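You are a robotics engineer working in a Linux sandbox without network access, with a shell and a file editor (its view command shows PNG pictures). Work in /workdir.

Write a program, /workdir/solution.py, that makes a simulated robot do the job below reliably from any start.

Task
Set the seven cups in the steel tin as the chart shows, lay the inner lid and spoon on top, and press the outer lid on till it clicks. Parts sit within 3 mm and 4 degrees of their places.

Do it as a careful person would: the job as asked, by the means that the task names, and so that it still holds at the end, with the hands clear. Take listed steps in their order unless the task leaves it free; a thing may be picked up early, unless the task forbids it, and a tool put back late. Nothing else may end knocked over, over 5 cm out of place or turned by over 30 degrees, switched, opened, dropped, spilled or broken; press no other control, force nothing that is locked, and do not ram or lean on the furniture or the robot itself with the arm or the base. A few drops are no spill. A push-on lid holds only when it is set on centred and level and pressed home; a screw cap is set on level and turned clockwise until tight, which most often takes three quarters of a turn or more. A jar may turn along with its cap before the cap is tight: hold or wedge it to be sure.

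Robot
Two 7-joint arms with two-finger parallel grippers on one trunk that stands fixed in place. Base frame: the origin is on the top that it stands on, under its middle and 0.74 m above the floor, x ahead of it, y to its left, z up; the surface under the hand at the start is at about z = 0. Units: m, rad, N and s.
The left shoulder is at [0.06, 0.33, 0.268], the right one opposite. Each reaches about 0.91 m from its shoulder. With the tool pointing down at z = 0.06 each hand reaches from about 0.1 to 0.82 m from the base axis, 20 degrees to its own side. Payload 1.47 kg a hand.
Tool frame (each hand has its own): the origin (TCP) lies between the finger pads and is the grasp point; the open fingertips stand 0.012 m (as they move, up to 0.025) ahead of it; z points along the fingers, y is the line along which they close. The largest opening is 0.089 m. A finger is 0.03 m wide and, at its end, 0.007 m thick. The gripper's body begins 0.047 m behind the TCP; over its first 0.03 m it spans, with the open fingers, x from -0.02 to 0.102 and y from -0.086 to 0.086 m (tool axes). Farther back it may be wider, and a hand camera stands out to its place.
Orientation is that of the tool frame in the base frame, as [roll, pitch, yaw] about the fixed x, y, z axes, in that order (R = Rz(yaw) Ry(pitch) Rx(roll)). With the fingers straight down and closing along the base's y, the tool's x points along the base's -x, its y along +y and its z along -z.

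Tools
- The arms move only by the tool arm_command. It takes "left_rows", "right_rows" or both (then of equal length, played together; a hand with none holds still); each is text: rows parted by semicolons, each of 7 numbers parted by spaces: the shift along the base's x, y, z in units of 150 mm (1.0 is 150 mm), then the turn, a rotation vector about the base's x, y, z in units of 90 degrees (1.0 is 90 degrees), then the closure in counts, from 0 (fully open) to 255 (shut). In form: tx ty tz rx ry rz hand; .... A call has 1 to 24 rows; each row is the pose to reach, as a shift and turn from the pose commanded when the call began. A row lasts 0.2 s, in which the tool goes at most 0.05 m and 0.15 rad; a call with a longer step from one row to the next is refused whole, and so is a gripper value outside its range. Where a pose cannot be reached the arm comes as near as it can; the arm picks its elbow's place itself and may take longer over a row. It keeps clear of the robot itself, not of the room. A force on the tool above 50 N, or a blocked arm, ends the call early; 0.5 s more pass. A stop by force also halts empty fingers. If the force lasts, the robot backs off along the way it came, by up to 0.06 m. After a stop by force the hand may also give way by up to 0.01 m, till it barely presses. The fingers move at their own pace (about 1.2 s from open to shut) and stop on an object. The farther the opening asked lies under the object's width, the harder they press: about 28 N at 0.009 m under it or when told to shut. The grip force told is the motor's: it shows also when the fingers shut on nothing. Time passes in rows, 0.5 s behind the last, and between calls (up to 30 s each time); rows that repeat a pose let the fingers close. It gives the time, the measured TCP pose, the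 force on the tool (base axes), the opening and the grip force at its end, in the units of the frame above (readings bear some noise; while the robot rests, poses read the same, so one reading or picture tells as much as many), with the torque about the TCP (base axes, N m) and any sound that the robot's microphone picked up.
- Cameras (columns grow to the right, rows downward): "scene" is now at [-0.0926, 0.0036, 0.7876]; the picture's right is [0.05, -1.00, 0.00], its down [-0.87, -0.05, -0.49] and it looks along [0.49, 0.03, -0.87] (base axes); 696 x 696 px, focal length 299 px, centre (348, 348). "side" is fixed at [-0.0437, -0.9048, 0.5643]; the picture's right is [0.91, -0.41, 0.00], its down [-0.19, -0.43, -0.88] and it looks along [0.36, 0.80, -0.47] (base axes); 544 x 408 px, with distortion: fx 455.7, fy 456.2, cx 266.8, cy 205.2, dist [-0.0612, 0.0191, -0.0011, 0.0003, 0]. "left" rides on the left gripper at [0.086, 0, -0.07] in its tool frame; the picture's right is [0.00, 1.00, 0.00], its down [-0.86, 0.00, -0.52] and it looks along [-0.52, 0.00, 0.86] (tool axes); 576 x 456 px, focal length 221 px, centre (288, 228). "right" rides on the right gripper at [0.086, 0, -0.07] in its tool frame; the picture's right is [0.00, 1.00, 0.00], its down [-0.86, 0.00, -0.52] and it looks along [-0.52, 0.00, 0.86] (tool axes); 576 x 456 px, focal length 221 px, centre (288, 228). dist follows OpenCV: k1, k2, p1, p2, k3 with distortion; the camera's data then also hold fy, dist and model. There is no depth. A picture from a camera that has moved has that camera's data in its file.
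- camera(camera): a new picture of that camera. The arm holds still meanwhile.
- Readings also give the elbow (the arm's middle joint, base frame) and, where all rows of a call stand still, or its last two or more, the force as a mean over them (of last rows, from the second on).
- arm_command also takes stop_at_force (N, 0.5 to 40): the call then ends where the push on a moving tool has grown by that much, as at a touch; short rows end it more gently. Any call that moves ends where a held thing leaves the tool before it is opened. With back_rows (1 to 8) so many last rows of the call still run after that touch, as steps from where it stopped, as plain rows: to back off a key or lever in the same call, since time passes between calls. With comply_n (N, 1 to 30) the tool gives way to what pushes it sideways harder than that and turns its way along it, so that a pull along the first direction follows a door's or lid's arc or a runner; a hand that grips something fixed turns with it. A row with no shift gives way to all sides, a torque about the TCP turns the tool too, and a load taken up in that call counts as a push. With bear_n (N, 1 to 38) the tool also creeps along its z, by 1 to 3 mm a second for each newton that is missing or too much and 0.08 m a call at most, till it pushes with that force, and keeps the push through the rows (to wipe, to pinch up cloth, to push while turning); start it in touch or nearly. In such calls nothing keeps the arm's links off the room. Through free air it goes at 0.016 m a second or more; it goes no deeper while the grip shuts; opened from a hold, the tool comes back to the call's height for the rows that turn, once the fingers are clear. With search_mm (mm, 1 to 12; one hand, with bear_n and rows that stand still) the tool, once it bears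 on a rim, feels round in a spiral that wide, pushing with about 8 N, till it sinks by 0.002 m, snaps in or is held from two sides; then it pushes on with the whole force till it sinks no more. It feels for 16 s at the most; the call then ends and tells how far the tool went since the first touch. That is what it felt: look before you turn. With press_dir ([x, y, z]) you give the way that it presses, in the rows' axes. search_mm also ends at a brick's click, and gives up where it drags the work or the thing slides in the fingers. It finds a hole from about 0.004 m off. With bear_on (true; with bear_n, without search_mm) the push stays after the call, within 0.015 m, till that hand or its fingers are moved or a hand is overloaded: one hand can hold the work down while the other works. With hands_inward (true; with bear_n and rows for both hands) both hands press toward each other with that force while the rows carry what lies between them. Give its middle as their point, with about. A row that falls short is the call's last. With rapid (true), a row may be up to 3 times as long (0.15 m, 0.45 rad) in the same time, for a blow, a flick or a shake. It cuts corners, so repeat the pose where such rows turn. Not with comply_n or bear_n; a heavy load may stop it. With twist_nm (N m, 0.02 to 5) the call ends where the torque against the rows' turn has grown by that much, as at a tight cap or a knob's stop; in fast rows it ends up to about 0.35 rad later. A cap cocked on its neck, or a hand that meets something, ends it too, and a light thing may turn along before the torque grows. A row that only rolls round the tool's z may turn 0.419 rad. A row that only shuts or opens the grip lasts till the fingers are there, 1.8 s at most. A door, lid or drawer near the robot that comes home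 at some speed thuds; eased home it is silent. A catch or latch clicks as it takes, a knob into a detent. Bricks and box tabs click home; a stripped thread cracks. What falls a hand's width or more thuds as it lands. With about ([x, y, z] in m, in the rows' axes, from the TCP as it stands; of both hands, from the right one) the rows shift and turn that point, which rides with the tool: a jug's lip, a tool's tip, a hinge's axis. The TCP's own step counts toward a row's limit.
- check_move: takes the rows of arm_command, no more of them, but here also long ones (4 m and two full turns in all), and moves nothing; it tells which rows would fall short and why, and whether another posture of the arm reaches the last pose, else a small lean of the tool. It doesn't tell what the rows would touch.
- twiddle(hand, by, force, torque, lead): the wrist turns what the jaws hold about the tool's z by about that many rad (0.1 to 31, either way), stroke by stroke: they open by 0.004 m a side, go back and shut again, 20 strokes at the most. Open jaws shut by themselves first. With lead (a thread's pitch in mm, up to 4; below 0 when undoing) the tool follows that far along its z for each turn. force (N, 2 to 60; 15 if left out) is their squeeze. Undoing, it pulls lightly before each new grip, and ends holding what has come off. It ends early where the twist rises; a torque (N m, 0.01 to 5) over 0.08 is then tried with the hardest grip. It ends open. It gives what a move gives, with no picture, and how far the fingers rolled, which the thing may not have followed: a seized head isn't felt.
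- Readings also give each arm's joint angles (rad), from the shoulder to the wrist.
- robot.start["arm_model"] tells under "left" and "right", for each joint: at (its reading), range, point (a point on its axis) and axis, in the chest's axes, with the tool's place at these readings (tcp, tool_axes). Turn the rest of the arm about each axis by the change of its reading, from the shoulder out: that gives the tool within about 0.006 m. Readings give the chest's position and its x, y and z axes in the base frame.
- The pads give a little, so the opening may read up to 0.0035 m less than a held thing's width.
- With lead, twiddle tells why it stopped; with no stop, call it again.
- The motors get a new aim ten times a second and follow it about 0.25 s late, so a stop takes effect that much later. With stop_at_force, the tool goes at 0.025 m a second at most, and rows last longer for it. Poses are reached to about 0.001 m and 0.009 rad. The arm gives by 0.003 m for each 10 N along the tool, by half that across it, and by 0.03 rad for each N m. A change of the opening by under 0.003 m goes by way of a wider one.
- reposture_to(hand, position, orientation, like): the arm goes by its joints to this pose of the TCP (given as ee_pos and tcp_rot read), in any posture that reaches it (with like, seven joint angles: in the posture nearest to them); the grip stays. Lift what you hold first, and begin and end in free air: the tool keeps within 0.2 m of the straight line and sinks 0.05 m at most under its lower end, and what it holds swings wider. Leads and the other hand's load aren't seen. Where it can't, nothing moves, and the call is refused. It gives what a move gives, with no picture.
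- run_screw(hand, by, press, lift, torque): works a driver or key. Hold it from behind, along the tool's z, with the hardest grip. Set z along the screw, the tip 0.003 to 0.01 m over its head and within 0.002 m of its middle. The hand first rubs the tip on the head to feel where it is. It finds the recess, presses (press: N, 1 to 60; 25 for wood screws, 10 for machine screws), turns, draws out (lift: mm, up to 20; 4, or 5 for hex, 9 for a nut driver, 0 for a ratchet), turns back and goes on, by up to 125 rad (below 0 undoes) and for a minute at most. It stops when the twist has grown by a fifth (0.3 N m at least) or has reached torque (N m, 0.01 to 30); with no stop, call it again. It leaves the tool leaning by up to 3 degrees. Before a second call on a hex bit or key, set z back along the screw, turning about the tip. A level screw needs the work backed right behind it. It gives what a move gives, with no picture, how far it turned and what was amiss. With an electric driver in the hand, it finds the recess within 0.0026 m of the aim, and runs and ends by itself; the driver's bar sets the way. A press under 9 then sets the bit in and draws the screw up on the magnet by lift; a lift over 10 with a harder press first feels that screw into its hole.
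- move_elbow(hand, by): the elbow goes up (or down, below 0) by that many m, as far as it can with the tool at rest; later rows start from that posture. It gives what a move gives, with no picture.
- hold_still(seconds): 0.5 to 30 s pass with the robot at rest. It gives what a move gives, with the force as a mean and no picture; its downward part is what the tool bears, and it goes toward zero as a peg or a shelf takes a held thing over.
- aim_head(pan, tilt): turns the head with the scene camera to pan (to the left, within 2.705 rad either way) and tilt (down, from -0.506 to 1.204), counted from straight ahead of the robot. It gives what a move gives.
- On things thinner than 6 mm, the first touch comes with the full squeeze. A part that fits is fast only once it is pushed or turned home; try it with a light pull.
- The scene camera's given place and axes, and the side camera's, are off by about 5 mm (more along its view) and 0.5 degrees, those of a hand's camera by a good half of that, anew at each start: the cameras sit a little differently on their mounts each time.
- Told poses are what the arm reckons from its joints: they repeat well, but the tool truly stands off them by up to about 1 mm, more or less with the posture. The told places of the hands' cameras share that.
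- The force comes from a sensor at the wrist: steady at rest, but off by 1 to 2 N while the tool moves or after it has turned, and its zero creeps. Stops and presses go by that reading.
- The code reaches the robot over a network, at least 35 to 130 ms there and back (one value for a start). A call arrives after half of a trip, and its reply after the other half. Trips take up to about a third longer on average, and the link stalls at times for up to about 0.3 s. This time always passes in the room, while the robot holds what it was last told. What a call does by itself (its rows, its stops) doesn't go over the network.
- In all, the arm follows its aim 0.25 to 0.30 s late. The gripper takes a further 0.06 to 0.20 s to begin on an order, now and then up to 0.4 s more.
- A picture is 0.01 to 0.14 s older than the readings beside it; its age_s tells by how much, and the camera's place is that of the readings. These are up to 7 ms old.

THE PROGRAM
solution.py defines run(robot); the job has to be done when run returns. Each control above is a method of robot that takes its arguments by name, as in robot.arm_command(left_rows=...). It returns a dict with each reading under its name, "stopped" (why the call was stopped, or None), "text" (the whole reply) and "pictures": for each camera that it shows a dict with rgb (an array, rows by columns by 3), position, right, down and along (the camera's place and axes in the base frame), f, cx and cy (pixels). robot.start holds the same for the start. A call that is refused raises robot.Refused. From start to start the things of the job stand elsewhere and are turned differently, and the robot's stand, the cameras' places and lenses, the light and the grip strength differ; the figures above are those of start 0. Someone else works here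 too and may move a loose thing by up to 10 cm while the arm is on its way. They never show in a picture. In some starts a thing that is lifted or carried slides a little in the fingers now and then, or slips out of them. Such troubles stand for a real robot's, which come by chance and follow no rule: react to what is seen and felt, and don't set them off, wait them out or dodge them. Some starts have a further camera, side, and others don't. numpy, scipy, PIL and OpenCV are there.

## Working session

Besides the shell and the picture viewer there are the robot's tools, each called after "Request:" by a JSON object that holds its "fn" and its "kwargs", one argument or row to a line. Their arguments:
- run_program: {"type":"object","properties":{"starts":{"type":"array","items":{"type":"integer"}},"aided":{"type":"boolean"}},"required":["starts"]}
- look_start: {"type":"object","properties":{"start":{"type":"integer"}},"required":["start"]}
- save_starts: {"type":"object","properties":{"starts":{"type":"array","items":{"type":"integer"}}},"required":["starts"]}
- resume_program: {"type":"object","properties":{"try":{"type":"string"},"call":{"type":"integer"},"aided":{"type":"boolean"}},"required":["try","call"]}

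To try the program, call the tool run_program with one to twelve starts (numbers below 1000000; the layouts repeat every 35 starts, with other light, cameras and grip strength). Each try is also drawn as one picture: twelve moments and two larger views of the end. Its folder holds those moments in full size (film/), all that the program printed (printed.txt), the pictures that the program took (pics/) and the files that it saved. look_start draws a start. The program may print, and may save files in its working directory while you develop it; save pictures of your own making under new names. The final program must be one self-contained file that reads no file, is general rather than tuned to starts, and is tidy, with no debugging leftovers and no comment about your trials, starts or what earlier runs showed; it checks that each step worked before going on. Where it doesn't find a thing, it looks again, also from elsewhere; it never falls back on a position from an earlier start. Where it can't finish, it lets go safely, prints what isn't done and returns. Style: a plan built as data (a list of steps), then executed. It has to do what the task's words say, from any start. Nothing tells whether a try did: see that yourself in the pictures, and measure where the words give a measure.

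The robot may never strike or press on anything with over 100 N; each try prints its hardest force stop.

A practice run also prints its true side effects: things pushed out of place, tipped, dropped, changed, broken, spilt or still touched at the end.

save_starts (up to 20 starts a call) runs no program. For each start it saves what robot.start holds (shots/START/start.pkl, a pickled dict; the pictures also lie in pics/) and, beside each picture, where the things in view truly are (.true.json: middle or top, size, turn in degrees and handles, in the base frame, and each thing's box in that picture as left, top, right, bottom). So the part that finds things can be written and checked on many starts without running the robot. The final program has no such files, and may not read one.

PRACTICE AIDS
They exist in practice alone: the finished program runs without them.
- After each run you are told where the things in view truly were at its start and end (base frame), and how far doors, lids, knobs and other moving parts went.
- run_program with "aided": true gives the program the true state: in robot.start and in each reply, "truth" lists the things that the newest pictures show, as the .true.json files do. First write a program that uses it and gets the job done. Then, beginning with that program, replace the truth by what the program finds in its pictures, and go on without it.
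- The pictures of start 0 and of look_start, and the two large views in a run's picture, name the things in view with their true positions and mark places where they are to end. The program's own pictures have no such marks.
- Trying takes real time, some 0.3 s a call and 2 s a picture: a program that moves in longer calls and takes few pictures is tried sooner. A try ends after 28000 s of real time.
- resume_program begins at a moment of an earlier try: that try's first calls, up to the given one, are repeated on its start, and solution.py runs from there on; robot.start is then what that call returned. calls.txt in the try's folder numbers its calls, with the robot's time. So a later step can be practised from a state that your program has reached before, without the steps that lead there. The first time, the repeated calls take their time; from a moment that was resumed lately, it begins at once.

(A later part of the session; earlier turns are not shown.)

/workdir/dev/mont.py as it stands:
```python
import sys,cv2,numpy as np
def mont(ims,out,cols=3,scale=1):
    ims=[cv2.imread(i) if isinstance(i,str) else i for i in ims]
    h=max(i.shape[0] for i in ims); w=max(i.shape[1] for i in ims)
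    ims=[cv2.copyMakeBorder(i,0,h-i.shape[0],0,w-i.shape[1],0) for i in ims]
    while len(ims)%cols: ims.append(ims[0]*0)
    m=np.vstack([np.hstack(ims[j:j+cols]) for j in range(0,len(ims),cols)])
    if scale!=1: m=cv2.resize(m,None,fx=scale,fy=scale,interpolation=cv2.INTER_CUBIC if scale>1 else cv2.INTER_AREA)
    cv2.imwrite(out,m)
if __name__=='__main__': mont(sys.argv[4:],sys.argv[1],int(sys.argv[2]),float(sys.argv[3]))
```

```bash
cd /workdir && ls && ls dev dev/src runs && wc -l dev/src/* dev/*.py && cat dev/src/1_head.py dev/src/2_geom.py
```

```text
dev
pics
runs
shots
solution.py
start0
view
dev:
aided.py
col.py
e1.py
e2.py
e3.py
e4.py
e5.py
kin0.py
last.sh
leaf.py
leaf2.py
leaf3.py
mont.py
plan_test.py
shots.py
show.py
src
tab.py
truth.py
xlib.py
xlib2.py

dev/src:
1_head.py
2_geom.py
4_rig.py
5_job.py

runs:
003_start19
004_start0
005_start0
006_start0
007_start0
008_start0
009_start0
010_start0
011_start0
012_start15
012_start19
012_start2
012_start28
012_start33
012_start8
013_start8
   83 dev/src/1_head.py
  209 dev/src/2_geom.py
   88 dev/src/4_rig.py
  336 dev/src/5_job.py
   61 dev/aided.py
   21 dev/col.py
   24 dev/e1.py
   16 dev/e2.py
   25 dev/e3.py
   40 dev/e4.py
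   25 dev/e5.py
   24 dev/kin0.py
   13 dev/leaf.py
   13 dev/leaf2.py
   24 dev/leaf3.py
   10 dev/mont.py
   28 dev/plan_test.py
    6 dev/shots.py
   12 dev/show.py
   14 dev/tab.py
    8 dev/truth.py
   40 dev/xlib.py
   66 dev/xlib2.py
 1186 total
"""Pack the spice tin: seven cups as the chart shows, inner lid, spoon, outer lid.

Lengths are in metres and angles in radians, in the base frame. A pose of a hand
is (x, y, z, yaw, lean): yaw is the direction in which its camera sticks out, and
a positive lean tips the wrist that way, so that the fingers always close level.
"""
from collections import Counter
from dataclasses import dataclass
from itertools import islice, product

import cv2
import numpy as np
from scipy.optimize import least_squares, linear_sum_assignment
from scipy.spatial import Delaunay
from scipy.spatial.transform import Rotation


# ---------------------------------------------------------------- the kit

@dataclass(frozen=True)
class Shape:
    radius: float         # of the round outline
    rim: float            # height of that outline above the part's foot
    top: float            # height of the whole part
    width: float = 0.0    # between the fingers
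    hold: float = 0.0     # height of the TCP above the foot while it is held


CUP = Shape(radius=0.0285, rim=0.036, top=0.036, width=0.057, hold=0.038)
SPICES = ("turmeric", "chili", "coriander", "mustard", "cardamom", "cumin", "salt")
SHAPES = {
    "tin": Shape(radius=0.0925, rim=0.063, top=0.063),
    "inner lid": Shape(radius=0.0875, rim=0.003, top=0.019, width=0.0215, hold=0.0323),
    "outer lid": Shape(radius=0.097, rim=0.010, top=0.035, width=0.030, hold=0.0394),
    "spoon": Shape(radius=0.0135, rim=0.013, top=0.013, width=0.027, hold=0.028),
    **dict.fromkeys(SPICES, CUP),
}
BRIM_HOLD = 0.0496      # a cup that goes in next to others is held by its brim
SPOON_LENGTH = 0.0585   # from the middle of the bowl to the end of the handle
RING = 0.0595           # from the middle of the tin to the middle of an outer cup
BOARD_LEAN = np.radians(30)


@dataclass
class Step:
    part: str
    offset: tuple         # its place from the tin's middle: up and left on the chart
    height: float         # of its foot in that place
    hold: float


@dataclass
class Stand:
    """Something that stands at the back: a board, a carton or the wall."""
    foot: np.ndarray      # middle of its front edge on the table
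    back: float           # direction from the front to the back
    length: float
    height: float
    lean: float = 0.0


@dataclass
class Move:
    """A way to carry a part. picks and puts list (cost, pose), the best first."""
    hand: str
    hold: float
    picks: list
    puts: list
    spot: np.ndarray = None     # a stop on the table, where the part cannot go straight to its place
    then: "Move" = None         # the move that goes on from there

    @property
    def cost(self):
        return sum(ways[0][0] for ways in (self.picks, self.puts) if ways) + (self.then.cost + 1 if self.then else 0)


class Setback(Exception):
    """A step has not worked as it should."""


class Blocked(Setback):
    """The arm could not go where it was meant to."""


# ---------------------------------------------------------------- arm geometry

BASES = {"left": np.array([0.06, 0.33]), "right": np.array([0.06, -0.33])}
OTHER = {"left": "right", "right": "left"}
SHOULDER_Z, UPPER_ARM, FOREARM, WRIST_OFFSET, HAND = 0.268, 0.2977, 0.3512, 0.076, 0.247
WIDE_OPEN = 0.0888
HOVER_Z = 0.14          # of an empty hand on its way
CARRY_Z = 0.075         # of a held part's foot on its way


def wrap(angle):
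    return (angle + np.pi) % (2 * np.pi) - np.pi


def unit(angle):
    return np.stack([np.cos(angle), np.sin(angle)], -1)


def tool_axes(poses):
    yaw, lean = poses[..., 3], poses[..., 4]
    c, s, cl, sl = np.cos(yaw), np.sin(yaw), np.cos(lean), np.sin(lean)
    rows = [[c * cl, s, -c * sl], [s * cl, -c, -s * sl], [-sl, 0 * c, -cl]]
    return np.stack([np.stack(row, -1) for row in rows], -2)


def at_height(poses, z):
    result = poses.copy()
    result[..., 2] = z
    return result


def to_polar(hand, poses):
    """(reach, bearing, z, roll, lean) about the arm's own base."""
    x, y = np.moveaxis(poses[..., :2] - BASES[hand], -1, 0)
    bearing = np.arctan2(y, x)
    roll = wrap(poses[..., 3] - bearing)
    return np.stack([np.hypot(x, y), bearing, poses[..., 2], roll, poses[..., 4]], -1)


def from_polar(hand, polar):
    reach, bearing, z, roll, lean = np.moveaxis(np.asarray(polar, float), -1, 0)
    x, y = np.moveaxis(BASES[hand] + reach[..., None] * unit(bearing), -1, 0)
    return np.stack([x, y, z, bearing + roll, lean], -1)


def line(start, goal, pace):
    """Poses on the straight way to the goal, pace apart at most."""
    change = np.r_[goal[:3] - start[:3], wrap(goal[3:] - start[3:])]
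    rows = max(np.linalg.norm(change[:3]) / pace, np.linalg.norm(change[3:]) / 0.1)
    return start + change * np.linspace(0, 1, int(rows) + 2)[1:, None]


def sweep(hand, stations):
    """Poses on the way round the arm's base through these polar stations."""
    legs = []
    for a, b in zip(stations, stations[1:]):
        d = b - a
        rows = max(np.linalg.norm([d[0], d[1] * max(a[0], b[0]), d[2]]) / 0.035,
                   np.hypot(d[1] + d[3], d[4]) / 0.125)
        legs.append(a + d * np.linspace(0, 1, int(rows) + 2)[1:, None])
    return from_polar(hand, np.vstack(legs))


def wrist_place(hand, poses):
    """Reach, bearing and height of the wrist from the shoulder."""
    wrist = poses[..., :3] - HAND * tool_axes(poses)[..., 2] - np.r_[BASES[hand], SHOULDER_Z]
    x, y, z = np.moveaxis(wrist, -1, 0)
    return np.hypot(x, y), np.arctan2(y, x), z


def in_reach(hand, poses):
    reach, _, z = wrist_place(hand, poses)
    return (reach > 0.222) & (np.hypot(reach - WRIST_OFFSET, z) < 0.637)


def arm_angles(hand, poses):
    """Bearing, upper arm's lean and elbow's bend, with the elbow straight up."""
    reach, bearing, z = wrist_place(hand, poses)
    span = np.clip(np.hypot(reach - WRIST_OFFSET, z), 0.06, 0.648)
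    at_shoulder = np.arccos((UPPER_ARM**2 + span**2 - FOREARM**2) / (2 * UPPER_ARM * span))
    bend = np.arccos((span**2 - UPPER_ARM**2 - FOREARM**2) / (2 * UPPER_ARM * FOREARM))
    return bearing, np.arctan2(reach - WRIST_OFFSET, z) - at_shoulder, bend


def easy_posture(hand, pose):
    """Joint angles without any twist in the arm, for an upright hand."""
    bearing, lean, bend = arm_angles(hand, pose)
    shoulder, elbow = lean - 0.177, bend + 0.4
    sign = -1 if hand == "left" else 1
    return np.array([sign * bearing, shoulder, 0, elbow, 0, np.pi - shoulder - elbow,
                     sign * wrap(bearing - pose[3])])


def hand_balls(opening):
    """Balls (x, y, z, radius) in the tool frame that cover the hand and the wrist."""
    half = opening / 2
    balls = [(0.092, 0, -0.08, 0.024), (0.06, 0, -0.105, 0.012), (-0.045, 0, -0.1, 0.028),
             (0, 0, -0.17, 0.045), (0, 0, -0.24, 0.055)]
    for side in (-1, 1):
        balls += [(x, side * (half + 0.0035), z, 0.005)
                  for x, z in product((-0.011, 0, 0.011), (0.017, 0.003))]
        balls += [(0, side * (half + out), z, radius) for out, z, radius in (
            (0.008, 0.002, 0.007), (0.008, -0.02, 0.013), (0.022, -0.036, 0.012), (0.035, -0.055, 0.013))]
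        balls += [(0, side * 0.028, -0.075, 0.032), (0, side * 0.02, -0.12, 0.04)]
    return np.array(balls)


def hand_at(poses, opening):
    """Middles and radii of those balls for a hand at these poses."""
    balls = hand_balls(opening)
    return poses[..., None, :3] + balls[:, :3] @ np.swapaxes(tool_axes(poses), -1, -2), balls[:, 3]


def grip_poses(part, foot, hold, yaws, lean):
    """Poses that hold an upright part; a leaning hand turns about the ends of its pads."""
    poses = np.array([(*foot, yaw, lean) for yaw in yaws])
    poses[:, 2] += hold - 0.018 + (0 if part in SPICES else 0.014 * abs(np.sin(lean)))
    poses[:, :3] -= 0.018 * tool_axes(poses)[..., 2]
    return poses


class Table:
    """What is known to stand on the table, and how near a hand comes to it."""

    def __init__(self):
        self.feet = {}          # part -> middle of its foot (the spoon's: of its bowl)
        self.spoon_yaw = 0.0    # from the bowl to the handle
        self.stands = []

    def drums(self, but):
        """(x, y, inner radius, outer radius, top) of everything that is round."""
        drums = [(0, 0, -1, 0.058, 0.13), (-0.09, 0, -1, 0.06, 0.9)]
        for base in BASES.values():
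            drums += [(*base, -1, 0.064, 0.02), (*base, -1, 0.052, 0.33)]
        for part, (x, y, z) in self.feet.items():
            shape = SHAPES[part]
            if part in but:
                continue
            drums.append((x, y, shape.radius - 0.002 if part == "tin" else -1, shape.radius, z + shape.rim))
            if part == "spoon":
                drums += [(*((x, y) + along * unit(self.spoon_yaw)), -1, 0.009, z + shape.top)
                          for along in (0.02, 0.035, 0.05)]
            elif shape.top > shape.rim:
                drums.append((x, y, -1, shape.width / 2, z + shape.top))
        return drums

    def distance(self, points, but=()):
        xy, z = points[..., :2], points[..., 2]
        least = np.full(z.shape, np.inf)
        for x, y, inner, outer, top in self.drums(but):
            radius = np.hypot(xy[..., 0] - x, xy[..., 1] - y)
            least = np.minimum(least, np.maximum(np.maximum(radius - outer, inner - radius), z - top))
        for stand in self.stands:
            behind = (xy - stand.foot) @ unit(stand.back)
            beside = np.abs((xy - stand.foot) @ unit(stand.back + np.pi / 2)) - stand.length / 2
            before = z * np.sin(stand.lean) - behind * np.cos(stand.lean)
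            least = np.minimum(least, np.maximum(np.maximum(before, beside), z - stand.height))
        return least

    def clearance(self, hand, poses, opening, but=(), load=None):
        """For each pose, the least gap round the hand, the elbow and a load (part, hold)."""
        points, radii = hand_at(poses, opening)
        gap = (self.distance(points, but) - radii).min(-1)
        bearing, lean, _ = arm_angles(hand, poses)
        elbow = np.concatenate([BASES[hand] + UPPER_ARM * np.sin(lean)[..., None] * unit(bearing),
                                SHOULDER_Z + UPPER_ARM * np.cos(lean)[..., None]], -1)
        gap = np.minimum(gap, self.distance(elbow, but) - 0.075)
        if load:
            part, hold = load
            radius = SPOON_LENGTH if part == "spoon" else SHAPES[part].radius
            ring = np.c_[radius * unit(np.arange(16) * np.pi / 8), np.full(16, -hold)]
            gap = np.minimum(gap, self.distance(poses[..., None, :3] + ring, but).min(-1))
        return gap

    def clear_paths(self, hand, start, goal, opening, load=None):
        """Paths that keep off everything, the shortest first."""
        def gaps(poses):
            return self.clearance(hand, poses, opening, load[:1] if load else (), load)

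        def detour(via):
            (reach, _), bearing, lift = via
            place = BASES[hand] + reach * unit(bearing)
            return np.linalg.norm(place - start[:2]) + np.linalg.norm(place - goal[:2]) + 3 * lift

        a, b = to_polar(hand, start), to_polar(hand, goal)
        reaches = ((0.25, 0), (0.33, 0), (0.42, 0), a[[0, 4]], b[[0, 4]])
        ways = [[a, b]]
        for (reach, lean), bearing, lift in sorted(product(reaches, np.arange(-1.5, 1.6, 0.3), (0, 0.08)), key=detour):
            z = max(a[2], b[2]) + lift
            turning = [np.array([reach, bearing, z, end[3], lean]) for end in (a, b)]
            ways.append([a, at_height(a, z), *turning, at_height(b, z), b] if lift else [a, *turning, b])
        needed = min(0.009, gaps(np.array([start, goal])).min() - 0.003)
        for path in (sweep(hand, way) for way in ways):
            if in_reach(hand, path[2:]).all() and gaps(path).min() > needed:
                yield path

    def free_spots(self, part, near):
        """Places between the things on the table with room for the part, the nearest first."""
        known = np.array([foot[:2] for foot in self.feet.values()] + list(BASES.values()))
        grid = np.array(list(product(np.arange(0, 0.7, 0.025), np.arange(-0.7, 0.7, 0.025), [-0.05])))
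        grid = grid[Delaunay(known).find_simplex(grid[:, :2]) >= 0]
        radius = SPOON_LENGTH if part == "spoon" else SHAPES[part].radius
        shunned = [(self.feet["tin"][:2], 0.1), ((0, 0), 0.18), *((base, 0.24) for base in BASES.values())]
        for middle, least in shunned:
            grid = grid[np.linalg.norm(grid[:, :2] - middle, axis=1) > least]
        spots = grid[self.distance(grid, [part]) > radius + 0.025] * [1, 1, 0]
        return sorted(spots, key=lambda spot: np.linalg.norm(spot[:2] - near[:2]))
```

```bash
cd /workdir && cat dev/src/4_rig.py dev/aided.py dev/show.py
```

```text
# ---------------------------------------------------------------- the robot

class Rig:
    """The arms and cameras, commanded in poses."""

    def __init__(self, robot):
        self.robot = robot
        self.state = robot.start
        self.opening = dict.fromkeys(BASES, WIDE_OPEN)

    def frame(self, hand):
        axes = Rotation.from_euler("xyz", self.state[f"{hand}_tcp_rot"]).as_matrix()
        return np.array(self.state[f"{hand}_ee_pos"]), axes

    def pose(self, hand):
        position, axes = self.frame(hand)
        return np.r_[position, np.arctan2(axes[0, 1], -axes[1, 1]), np.arcsin(-axes[2, 0])]

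    def width(self, hand):
        return self.state[f"{hand}_gripper_width"]

    def rows(self, hand, path):
        position, axes = self.frame(hand)
        turns = Rotation.from_matrix(tool_axes(path) @ axes.T).as_rotvec()
        for k in range(1, len(turns)):
            if np.linalg.norm(turns[k] - turns[k - 1]) > np.pi:
                turns[k] *= 1 - 2 * np.pi / np.linalg.norm(turns[k])
        closure = round(255 * (1 - self.opening[hand] / WIDE_OPEN))
        rows = np.c_[(path[:, :3] - position) / 0.15, turns / (np.pi / 2)]
        text = "; ".join(" ".join(f"{v:.5f}" for v in row) + f" {closure}" for row in rows)
        return {f"{hand}_rows": text}

    def can_follow(self, hand, path, then=None):
        rows = path[np.unique(np.linspace(0, len(path) - 1, 22).round().astype(int))]
        if then is not None:
            rows = np.vstack([rows, then, path[-1]])
        try:
            return "fall short" not in self.robot.check_move(**self.rows(hand, rows))["text"]
        except self.robot.Refused:
            return False

    def command(self, hand, path, **options):
        """Play the path; give the reason if it was stopped."""
        for first in range(0, len(path), 24):
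            self.state = self.robot.arm_command(**self.rows(hand, path[first:first + 24]), **options)
            if self.state["stopped"] or self.miss(hand, path[:first + 24][-1]) > 0.02:
                break
        return self.state["stopped"]

    def miss(self, hand, pose):
        return np.linalg.norm(self.pose(hand)[:3] - pose[:3])

    def follow(self, hand, path):
        stopped = self.command(hand, path)
        if not stopped and 0.005 < self.miss(hand, path[-1]) < 0.02:
            stopped = self.command(hand, line(self.pose(hand), path[-1], 0.01))
        if stopped:
            raise Setback(stopped)
        if self.miss(hand, path[-1]) > 0.005:
            raise Blocked(f"the {hand} hand fell short")

    def move(self, hand, goal, pace=0.025):
        self.follow(hand, line(self.pose(hand), goal, pace))

    def feel(self, hand, goal):
        """Go slowly towards the goal; tell whether a touch ended the move."""
        return bool(self.command(hand, line(self.pose(hand), goal, 0.003), stop_at_force=3))

    def stay(self, hand, rows=1, **options):
        still = f"0 0 0 0 0 0 {round(255 * (1 - self.opening[hand] / WIDE_OPEN))}"
        self.state = self.robot.arm_command(**{f"{hand}_rows": "; ".join([still] * rows)}, **options)

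    def set_opening(self, hand, opening):
        self.opening[hand] = opening
        self.stay(hand)

    def untwist(self, hand, pose):
        """Go to a nearby pose by the joints, into the easy posture."""
        orientation = Rotation.from_matrix(tool_axes(pose)).as_euler("xyz")
        self.state = self.robot.reposture_to(hand=hand, position=pose[:3].tolist(),
                                             orientation=orientation.tolist(),
                                             like=easy_posture(hand, pose).tolist())

    def picture(self, camera):
        self.state = self.robot.hold_still(seconds=0.5)
        return self.robot.camera(camera=camera)["pictures"][camera]


# ======== development only ========
import pickle, time
np.set_printoptions(precision=4, suppress=True, linewidth=170)
NAMES={'steel spice tin':'tin','inner lid':'inner lid','outer lid':'outer lid','brass spoon':'spoon','mustard seed cup':'mustard',**{s+' cup':s for s in SPICES}}
_n=[0]
def _foot(t):
    f=np.array([*t['centre'][:2],t['foot_top_z'][0]])
    if t['name']=='brass spoon': f[:2]-=0.0225*unit(np.radians(t['yaw']))
    return f
def _look(self,camera):
    self.rig.state=self.rig.robot.hold_still(seconds=0.5)
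    r=dict(self.rig.robot.camera(camera=camera)); r['state']={k:v for k,v in self.rig.state.items() if k not in('pictures','text')}
    import inspect
    r['load']=self.load; r['where']=inspect.stack()[1].function; r['packed']=list(self.packed); r['grasp']=getattr(self,'grasp',None); r['up']=self.up
    pickle.dump(r,open(f"shot_{_n[0]:03d}.pkl",'wb')); _n[0]+=1
    for t in r['truth']:
        n=NAMES.get(t['name'])
        if n and not(self.load and self.load[0]==n):
            f=_foot(t)
            if n in self.table.feet and (np.linalg.norm(f-self.table.feet[n])>0.004 or t['tilt']>2): print('   MOVED',_n[0]-1,n,self.table.feet[n],f,t['tilt'],self.rig.state['time_s'])
            self.table.feet[n]=f
            if n=='spoon': self.table.spoon_yaw=np.radians(t['yaw'])
    return r
def _stands(self,r):
    self.known=getattr(self,'known',{})
    for t in list(self.rig.robot.start['truth'])+list(r['truth']):
        back=np.radians(t['yaw']+90); foot=np.array(t['centre'][:2])-unit(back)*(t['size'][1]/2+0.008)
        if t['name'] in('spice chart','leaflet'): self.known[t['name']]=Stand(foot,back,t['size'][0]+.016,0.275,BOARD_LEAN)
        if t['name']=='steelware carton': self.known[t['name']]=Stand(foot,back,t['size'][0]+.016,0.17)
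        if t['name']=='leaflet': self.known['wall']=Stand(foot+0.19*unit(back),back,5,5)
        if t['name']=='spice chart': self.up=back
    self.table.stands=list(self.known.values())
    self.chart=('turmeric',['chili','salt','cumin','cardamom','mustard','coriander'])
def _measure(self,r,part):
    if not any(NAMES.get(t['name'])==part for t in r['truth']): raise Setback(f'{part} not seen')
    if r['where']=='pack' and part!='tin': print('   result',part,((self.table.feet[part]-self.table.feet['tin'])[:2]@unit(np.array([self.up,self.up+np.pi/2])).T*1000).round(1),self.table.feet[part][2],self.rig.state['time_s'])
def _held(self,r):
    part,hold=self.load; h=self.hand
    t=[t for t in r['truth'] if NAMES.get(t['name'])==part]
    if not t or self.rig.width(h)<SHAPES[part].width-0.008: raise Setback('lost')
    t=t[0]; f=_foot(t); p=self.rig.pose(h); d=tool_axes(p).T@(f-p[:3])-self.grasp
    if np.linalg.norm(d)>0.002 or t['tilt']>1: print('   SLID',_n[0]-1,part,(d*1000).round(1),t['tilt'],self.rig.width(h))
    else: f=p[:3]+tool_axes(p)@self.grasp
    return f,(np.radians(t['yaw']) if part=='spoon' else None)
Job.look,Job.find_stands,Job.measure,Job.held=_look,_stands,_measure,_held
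_cf=Rig.can_follow
def _can(self,hand,path,then=None):
    ok=_cf(self,hand,path,then)
    if not ok: print('      no',hand,to_polar(hand,path[-1]).round(2))
    return ok
Rig.can_follow=_can
import builtins, traceback
def print(*a):
    with open('log.txt','a') as f: builtins.print(*a,file=f)
_run=run
def run(robot):
    t=time.time()
    try: _run(robot)
    except Exception: print(traceback.format_exc()[-1500:]); builtins.print('EXC')
    print('real',round(time.time()-t))
import sys,pickle,cv2,numpy as np; sys.path.insert(0,'/workdir/dev')
from mont import mont
def load(run,n): return pickle.load(open(f'/workdir/runs/{run}/shot_{int(n):03d}.pkl','rb'))
if __name__=='__main__':
    run,cols,scale,crop=sys.argv[1],int(sys.argv[2]),float(sys.argv[3]),sys.argv[4]
    ims=[]
    for n in sys.argv[5:]:
        r=load(run,n); im=list(r['pictures'].values())[0]['rgb'][...,::-1]
        if crop!='-': x0,y0,x1,y1=map(int,crop.split(',')); im=im[y0:y1,x0:x1]
        im=cv2.resize(im,None,fx=scale,fy=scale,interpolation=cv2.INTER_CUBIC if scale>1 else cv2.INTER_AREA)
        cv2.putText(im,f"{n} {r['where']}",(5,20),0,.6,(0,255,255),2); ims.append(im)
    mont(ims,'/workdir/view/a.png',cols)
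```

```bash
cd /workdir && cat dev/src/5_job.py
```

```text
# ---------------------------------------------------------------- the job

ALL_YAWS = np.radians(np.arange(0, 360, 7.5))
LEANS = (0, 0.15, -0.15, 0.3, -0.3, 0.45, -0.45, 0.6, -0.6, 0.75)
SPOON_TURNS = np.add.outer((0, np.pi), (0, 0.25, -0.25, 0.5, -0.5)).ravel()
PARKING = {"left": ((0.36, 1.2, 0.22), (0.3, 1.9, 0.22), (0.26, 0, 0.36), (0.26, -0.35, 0.36)),
           "right": ((0.34, -2.0, 0.22), (0.3, -1.2, 0.22), (0.26, 0, 0.36), (0.26, 0.35, 0.36))}
SLACK = 0.018           # how much wider than a part the fingers come down round it


class Job:
    def __init__(self, robot):
        self.rig = Rig(robot)
        self.table = Table()
        self.parked = set()
        self.load = None        # (part, hold) in the working hand
        self.hand = None        # the working hand
        self.up = 0.0           # direction in the tin that is up on the chart
        self.mounts = {}
        self.packed = []
        self.blocked = Counter()    # (hand, part, lean) -> how often that went wrong

    # -- getting about

    def route(self, hand, goal, then=None):
        """A clear way to the goal that the arm can follow (and on to then), or None."""
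        opening = self.rig.opening[hand] or self.rig.width(hand)
        paths = self.table.clear_paths(hand, self.rig.pose(hand), goal, opening, self.load)
        return next((path for path in islice(paths, 3) if self.rig.can_follow(hand, path, then)), None)

    def travel(self, hand, goal):
        path = self.route(hand, goal)
        if path is None:
            raise Blocked(f"no clear way for the {hand} hand")
        self.parked.discard(hand)
        self.rig.follow(hand, path)

    def visit(self, hand, polar):
        """Go to this polar pose if there is ample room; tell whether the hand is there."""
        goal = from_polar(hand, polar)
        roomy = self.table.clearance(hand, goal, WIDE_OPEN) > 0.025
        path = self.route(hand, goal) if roomy else None
        if path is not None:
            self.parked.discard(hand)
            self.rig.follow(hand, path)
        return path is not None

    def park(self, hand):
        if hand in self.parked:
            return
        for reach, bearing, z in PARKING[hand]:
            if self.visit(hand, (reach, bearing, z, 0, 0)):
                self.rig.untwist(hand, self.rig.pose(hand))
                self.parked.add(hand)
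                return
        raise Setback(f"no room to park the {hand} hand")

    def work_with(self, hand):
        self.park(OTHER[hand])
        self.hand = hand

    def rise(self, z):
        pose = self.rig.pose(self.hand)
        if pose[2] < z:
            self.rig.move(self.hand, at_height(pose, z), 0.015)

    # -- choosing hand and grip

    def place_of(self, step):
        x, y = step.offset @ unit(np.array([self.up, self.up + np.pi / 2])) + self.table.feet["tin"][:2]
        return np.array([x, y, step.height])

    def holds(self, hand, part, foot, hold, yaws, lean, extra=0.0, but=()):
        """(cost, pose) of the ways to hold the part at that place, the best first."""
        poses = grip_poses(part, foot, hold, yaws, lean)
        approach = np.stack([at_height(poses, z) for z in np.linspace(poses[0, 2], HOVER_Z, 6)])
        opening = SHAPES[part].width + (0.007 if but else SLACK)
        gap = self.table.clearance(hand, approach, opening, [part, *but]).min(0)
        points, radii = hand_at(poses, opening)
        other_arm = (np.linalg.norm(points[..., :2] - BASES[OTHER[hand]], axis=-1) - radii).min(-1)
        reach, _, _, roll, _ = to_polar(hand, poses).T
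        usable = in_reach(hand, approach).all(0) & (gap > 0.002) & (np.abs(roll) < 2.65)
        cost = (extra + self.blocked[hand, part, lean] + abs(lean) + reach + 0.02 * roll**4 + 40 * np.clip(0.15 - other_arm, 0, None)
                + 60 * np.clip(0.02 - gap, 0, None) + 400 * np.clip(0.008 - gap, 0, None))
        return [(cost[k], poses[k]) for k in np.argsort(cost) if usable[k]]

    def final_moves(self, step):
        """Moves that end in the part's place; picks is empty where it has to be fetched first."""
        part, across = step.part, self.up - np.pi / 2
        if part == "spoon":
            yaws = [([self.table.spoon_yaw + turn], [across + turn], 2 * abs(np.sin(turn))) for turn in SPOON_TURNS]
        elif any(step.offset):
            yaws = [(ALL_YAWS, self.up + np.arctan2(*step.offset[::-1]) + np.array([0, np.pi]), 0)]
        else:
            yaws = [(ALL_YAWS, ALL_YAWS, 0)]
        for hand, lean, (pick_yaws, put_yaws, extra) in product(BASES, LEANS[:3], yaws):
            extra += 15 * abs(lean) + 0.3 * (hand != self.hand)
            puts = self.holds(hand, part, self.place_of(step), step.hold, put_yaws, lean, extra, [part, *self.packed])
            if puts:
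                yield Move(hand, step.hold, self.holds(hand, part, self.table.feet[part], step.hold, pick_yaws, lean), puts)

    def relay_moves(self, part, finals):
        """Moves to free spots from which a final move can go on, with a leaning hand if need be."""
        hold, foot, free = SHAPES[part].hold, self.table.feet[part], self.table.free_spots(part, self.table.feet[part])
        yaws = self.table.spoon_yaw + SPOON_TURNS if part == "spoon" else ALL_YAWS
        for hand, lean in product(BASES, LEANS):
            picks = self.holds(hand, part, foot, hold, yaws, lean)
            for last in BASES if picks else ():
                near = (spot for spot in free if all(np.linalg.norm(spot[:2] - BASES[arm]) < 0.62 for arm in (hand, last)))
                for spot in islice(near, 0, 9, 4):
                    puts = self.holds(hand, part, spot, hold, ALL_YAWS[::3], lean)
                    yield from (Move(hand, hold, picks, puts, spot, Move(last, final.hold, [], final.puts))
                                for final in finals if puts and final.hand == last)

    def moves(self, step):
        """All moves for a step, the safest first."""
        finals = list(self.final_moves(step))
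        direct = sorted((move for move in finals if move.picks), key=lambda move: move.cost)
        yield from (move for move in direct if move.cost < 2.2)
        yield from sorted([*direct, *self.relay_moves(step.part, finals)], key=lambda move: move.cost)

    def reachable(self, hand, ways):
        """The best of these poses that the arm says it can come to; ways is cut down to it."""
        self.work_with(hand)
        while ways and self.route(hand, at_height(ways[0][1], HOVER_Z), ways[0][1]) is None:
            ways[:] = [way for way in ways if abs(wrap(way[1][3] - ways[0][1][3])) > 0.35]
        return bool(ways)

    def choose(self, step):
        for move in self.moves(step):
            needs = [(move.then.hand, move.then.puts)] if move.then else []
            needs += [(move.hand, move.puts), (move.hand, move.picks)]
            if all(ways for _, ways in needs) and all(self.reachable(*need) for need in needs):
                ends = [at_height(ways[0][1], CARRY_Z + move.hold) for ways in (move.picks, move.puts)]
                carries = self.table.clear_paths(move.hand, *ends, SHAPES[step.part].width, (step.part, move.hold))
                if next(carries, None) is not None:
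                    return move
        raise Setback(f"no hand can take the {step.part} to its place")

    # -- handling

    def pick(self, part, hold, pose):
        hand, rig, shape = self.hand, self.rig, SHAPES[part]
        rig.opening[hand] = shape.width + SLACK
        planned, flip = self.table.feet[part].copy(), pose[3] - self.table.spoon_yaw
        self.travel(hand, at_height(pose, HOVER_Z))
        for z in (planned[2] + shape.top + 0.04, None):
            self.measure(self.look(hand), part)
            foot = self.table.feet[part]
            yaw = self.table.spoon_yaw + flip if part == "spoon" else pose[3]
            if np.linalg.norm(foot - planned) > 0.012 or abs(wrap(yaw - pose[3])) > 0.25:
                raise Setback(f"the {part} is not where it was")
            grip = grip_poses(part, foot, hold, [yaw], pose[4])[0]
            if z:
                rig.move(hand, at_height(grip, z + 0.02), 0.02)
                rig.move(hand, at_height(grip, z), 0.01)
        if rig.feel(hand, grip):
            raise Setback(f"the fingers met something beside the {part}")
        rig.set_opening(hand, 0)
        if abs(rig.width(hand) - shape.width) > 0.004:
            raise Setback(f"the fingers did not close on the {part}")
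        self.load = (part, hold)
        self.grasp = tool_axes(rig.pose(hand)).T @ (foot - rig.pose(hand)[:3])
        self.look(hand)
        rig.move(hand, rig.pose(hand) + [0, 0, 0.01, 0, 0], 0.005)
        self.rise(CARRY_Z + self.load[1])
        self.held(self.look(hand))

    def release(self, foot):
        part, _ = self.load
        if not self.rig.state.get("heard"):
            self.rig.move(self.hand, self.rig.pose(self.hand) + [0, 0, 0.001, 0, 0])
        self.rig.set_opening(self.hand, SHAPES[part].width + 0.007)
        self.load = None
        self.table.feet[part] = foot
        self.rise(HOVER_Z)

    def set_down(self, pose, spot):
        """Stand the load on the table."""
        self.travel(self.hand, at_height(pose, CARRY_Z + self.load[1]))
        self.rig.move(self.hand, at_height(pose, pose[2] + 0.05))
        self.rig.feel(self.hand, at_height(pose, pose[2] + 0.008))
        self.rig.feel(self.hand, pose - [0, 0, 0.01, 0, 0])
        part, _ = self.load
        self.release(spot)
        self.measure(self.look(self.hand), part)

    def aim(self, step, lean):
        """The pose at the present height that has the load right over its place, and the load's height."""
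        view = self.look(self.hand)
        foot, yaw = self.held(view)
        if "lid" not in step.part:
            self.measure(view, "tin")
        pose = self.rig.pose(self.hand)
        pose[:2] += (self.place_of(step) - foot)[:2]
        pose[3] += 0 if yaw is None else wrap(self.up - np.pi / 2 - yaw)
        pose[4] = lean
        return pose, foot[2]

    def lower(self, step, pose):
        """Bring the load to its place and down till it touches."""
        hand, rig = self.hand, self.rig
        self.travel(hand, at_height(pose, CARRY_Z + step.hold))
        for _ in range(4):
            pose, height = self.aim(step, pose[4])
            miss = np.linalg.norm(pose[:2] - rig.pose(hand)[:2])
            if miss > 0.02:
                raise Setback("the tin is not where it was")
            rig.move(hand, pose)
            if miss < 0.003:
                break
        entry = SHAPES["tin"].rim if "lid" in step.part else 0.044
        touched = rig.feel(hand, at_height(pose, pose[2] - height + entry + 0.004))
        if not touched:
            pose, height = self.aim(step, pose[4])
            rig.move(hand, pose - [0, 0, 0.002, 0, 0])
            touched = rig.feel(hand, at_height(pose, pose[2] - height + step.height - 0.008))
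        gap = rig.pose(hand)[2] - (pose[2] - height) - step.height
        print("   gap", round(gap * 1000, 1), touched)
        if not touched or gap > (0.012 if step.part in SPICES else 0.004):
            raise Setback(f"the {step.part} did not go down into its place")

    def press_home(self):
        for options in ({}, {"search_mm": 4}):
            self.rig.stay(self.hand, rows=8, bear_n=30, **options)
            if self.rig.state.get("heard"):
                return
        raise Setback("the outer lid did not click")

    def pack(self, step):
        """One try at a step; tell whether the part is in its place."""
        move = self.choose(step)
        hold, pick, put, spot = move.hold, move.picks[0][1], move.puts[0][1], move.spot
        print("  ", step.part, self.hand, pick.round(3), put.round(3), spot)
        if spot is None and "lid" in step.part:
            self.travel(self.hand, at_height(put, HOVER_Z))
            self.measure(self.look(self.hand), "tin")
        try:
            self.pick(step.part, hold, pick)
            if spot is not None:
                self.set_down(put, spot)
                return False
            self.lower(step, put)
        except Blocked:
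            self.blocked[move.hand, step.part, pick[4]] += 1
            raise
        if step.part == "outer lid":
            self.press_home()
        self.release(self.place_of(step))
        view = self.look(self.hand)
        self.measure(view, step.part)
        self.packed.append(step.part)
        return True

    def recover(self):
        """Get the hand up and empty after a setback."""
        if self.load and self.rig.width(self.hand) < SHAPES[self.load[0]].width - 0.008:
            self.load = None
        if self.load:
            part, hold = self.load
            self.rise(CARRY_Z + hold)
            lean = self.rig.pose(self.hand)[4]
            for spot in [*self.table.free_spots(part, self.rig.pose(self.hand))[:24:3], self.table.feet[part]]:
                ways = self.holds(self.hand, part, spot, hold, ALL_YAWS, lean)
                if self.reachable(self.hand, ways):
                    return self.set_down(ways[0][1], spot)
            raise RuntimeError("nowhere to set it down")
        else:
            if self.rig.opening[self.hand] == 0:
                self.rig.set_opening(self.hand, self.rig.width(self.hand) + 0.007)
            self.rise(HOVER_Z)
            self.look(self.hand)
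            self.look("scene")

    # -- getting ready

    def draw_in(self):
        for hand in BASES:
            polar = to_polar(hand, self.rig.pose(hand))
            polar[[0, 2]] = min(polar[0], 0.32), 0.3
            self.rig.move(hand, from_polar(hand, polar))
        for hand in BASES:
            polar = to_polar(hand, self.rig.pose(hand))
            self.look(hand)
            self.rig.untwist(hand, from_polar(hand, [0.3, polar[1], 0.3, 0, 0]))

    def survey(self):
        self.draw_in()
        self.find_stands(self.look("scene"))
        for hand in BASES:
            self.park(hand)
            self.look(hand)
        self.find_stands(self.look("scene"))
        for hand, bearing in product(("right", "left"), (0.4, -0.3, 1.2, -1.4)):
            if len(self.table.feet) < len(SHAPES):
                self.work_with(hand)
                if self.visit(hand, (0.3, bearing, 0.25, 0, 0)):
                    self.look(hand)

    def calibrate(self, hand):
        self.work_with(hand)
        self.rig.opening[hand] = WIDE_OPEN
        reach, bearing, *_ = to_polar(hand, np.r_[self.table.feet["tin"], 0, 0])
        views = [self.look(hand) for roll in (-2.1, -0.7, 0.7, 2.1)
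                 if self.visit(hand, (np.clip(reach, 0.235, 0.68), bearing, HOVER_Z + 0.01, roll, 0))]
        print("   calibration views", hand, len(views))


def make_plan(centre, ring):
    """The steps in the leaflet's order. ring lists the outer cups from the top, anticlockwise."""
    plan = [Step(centre, (0, 0), 0.004, CUP.hold)]
    for k in (0, 2, 4, 1, 3, 5):
        plan.append(Step(ring[k], tuple(RING * unit(k * np.pi / 3)), 0.004, BRIM_HOLD if k % 2 else CUP.hold))
    return plan + [Step("inner lid", (0, 0), 0.040, SHAPES["inner lid"].hold),
                   Step("spoon", (-0.0495, 0.0225), 0.043, SHAPES["spoon"].hold),
                   Step("outer lid", (0, 0), 0.053, SHAPES["outer lid"].hold)]


def run(robot):
    job = Job(robot)
    job.survey()
    for hand in BASES:
        job.calibrate(hand)
    for step in make_plan(*job.chart):
        for _ in range(6):
            try:
                if job.pack(step):
                    break
            except Setback as setback:
                print(f"{job.rig.state['time_s']} {step.part}: {setback}")
                job.recover()
        else:
            print("not done:", step.part)
            return
    job.park(job.hand)
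```

```bash
cd /workdir && cat dev/src/*.py dev/aided.py > solution.py && python dev/show.py 012_start15 3 0.9 - 18 19 21 22 23 24
```

```text
(no output)
```

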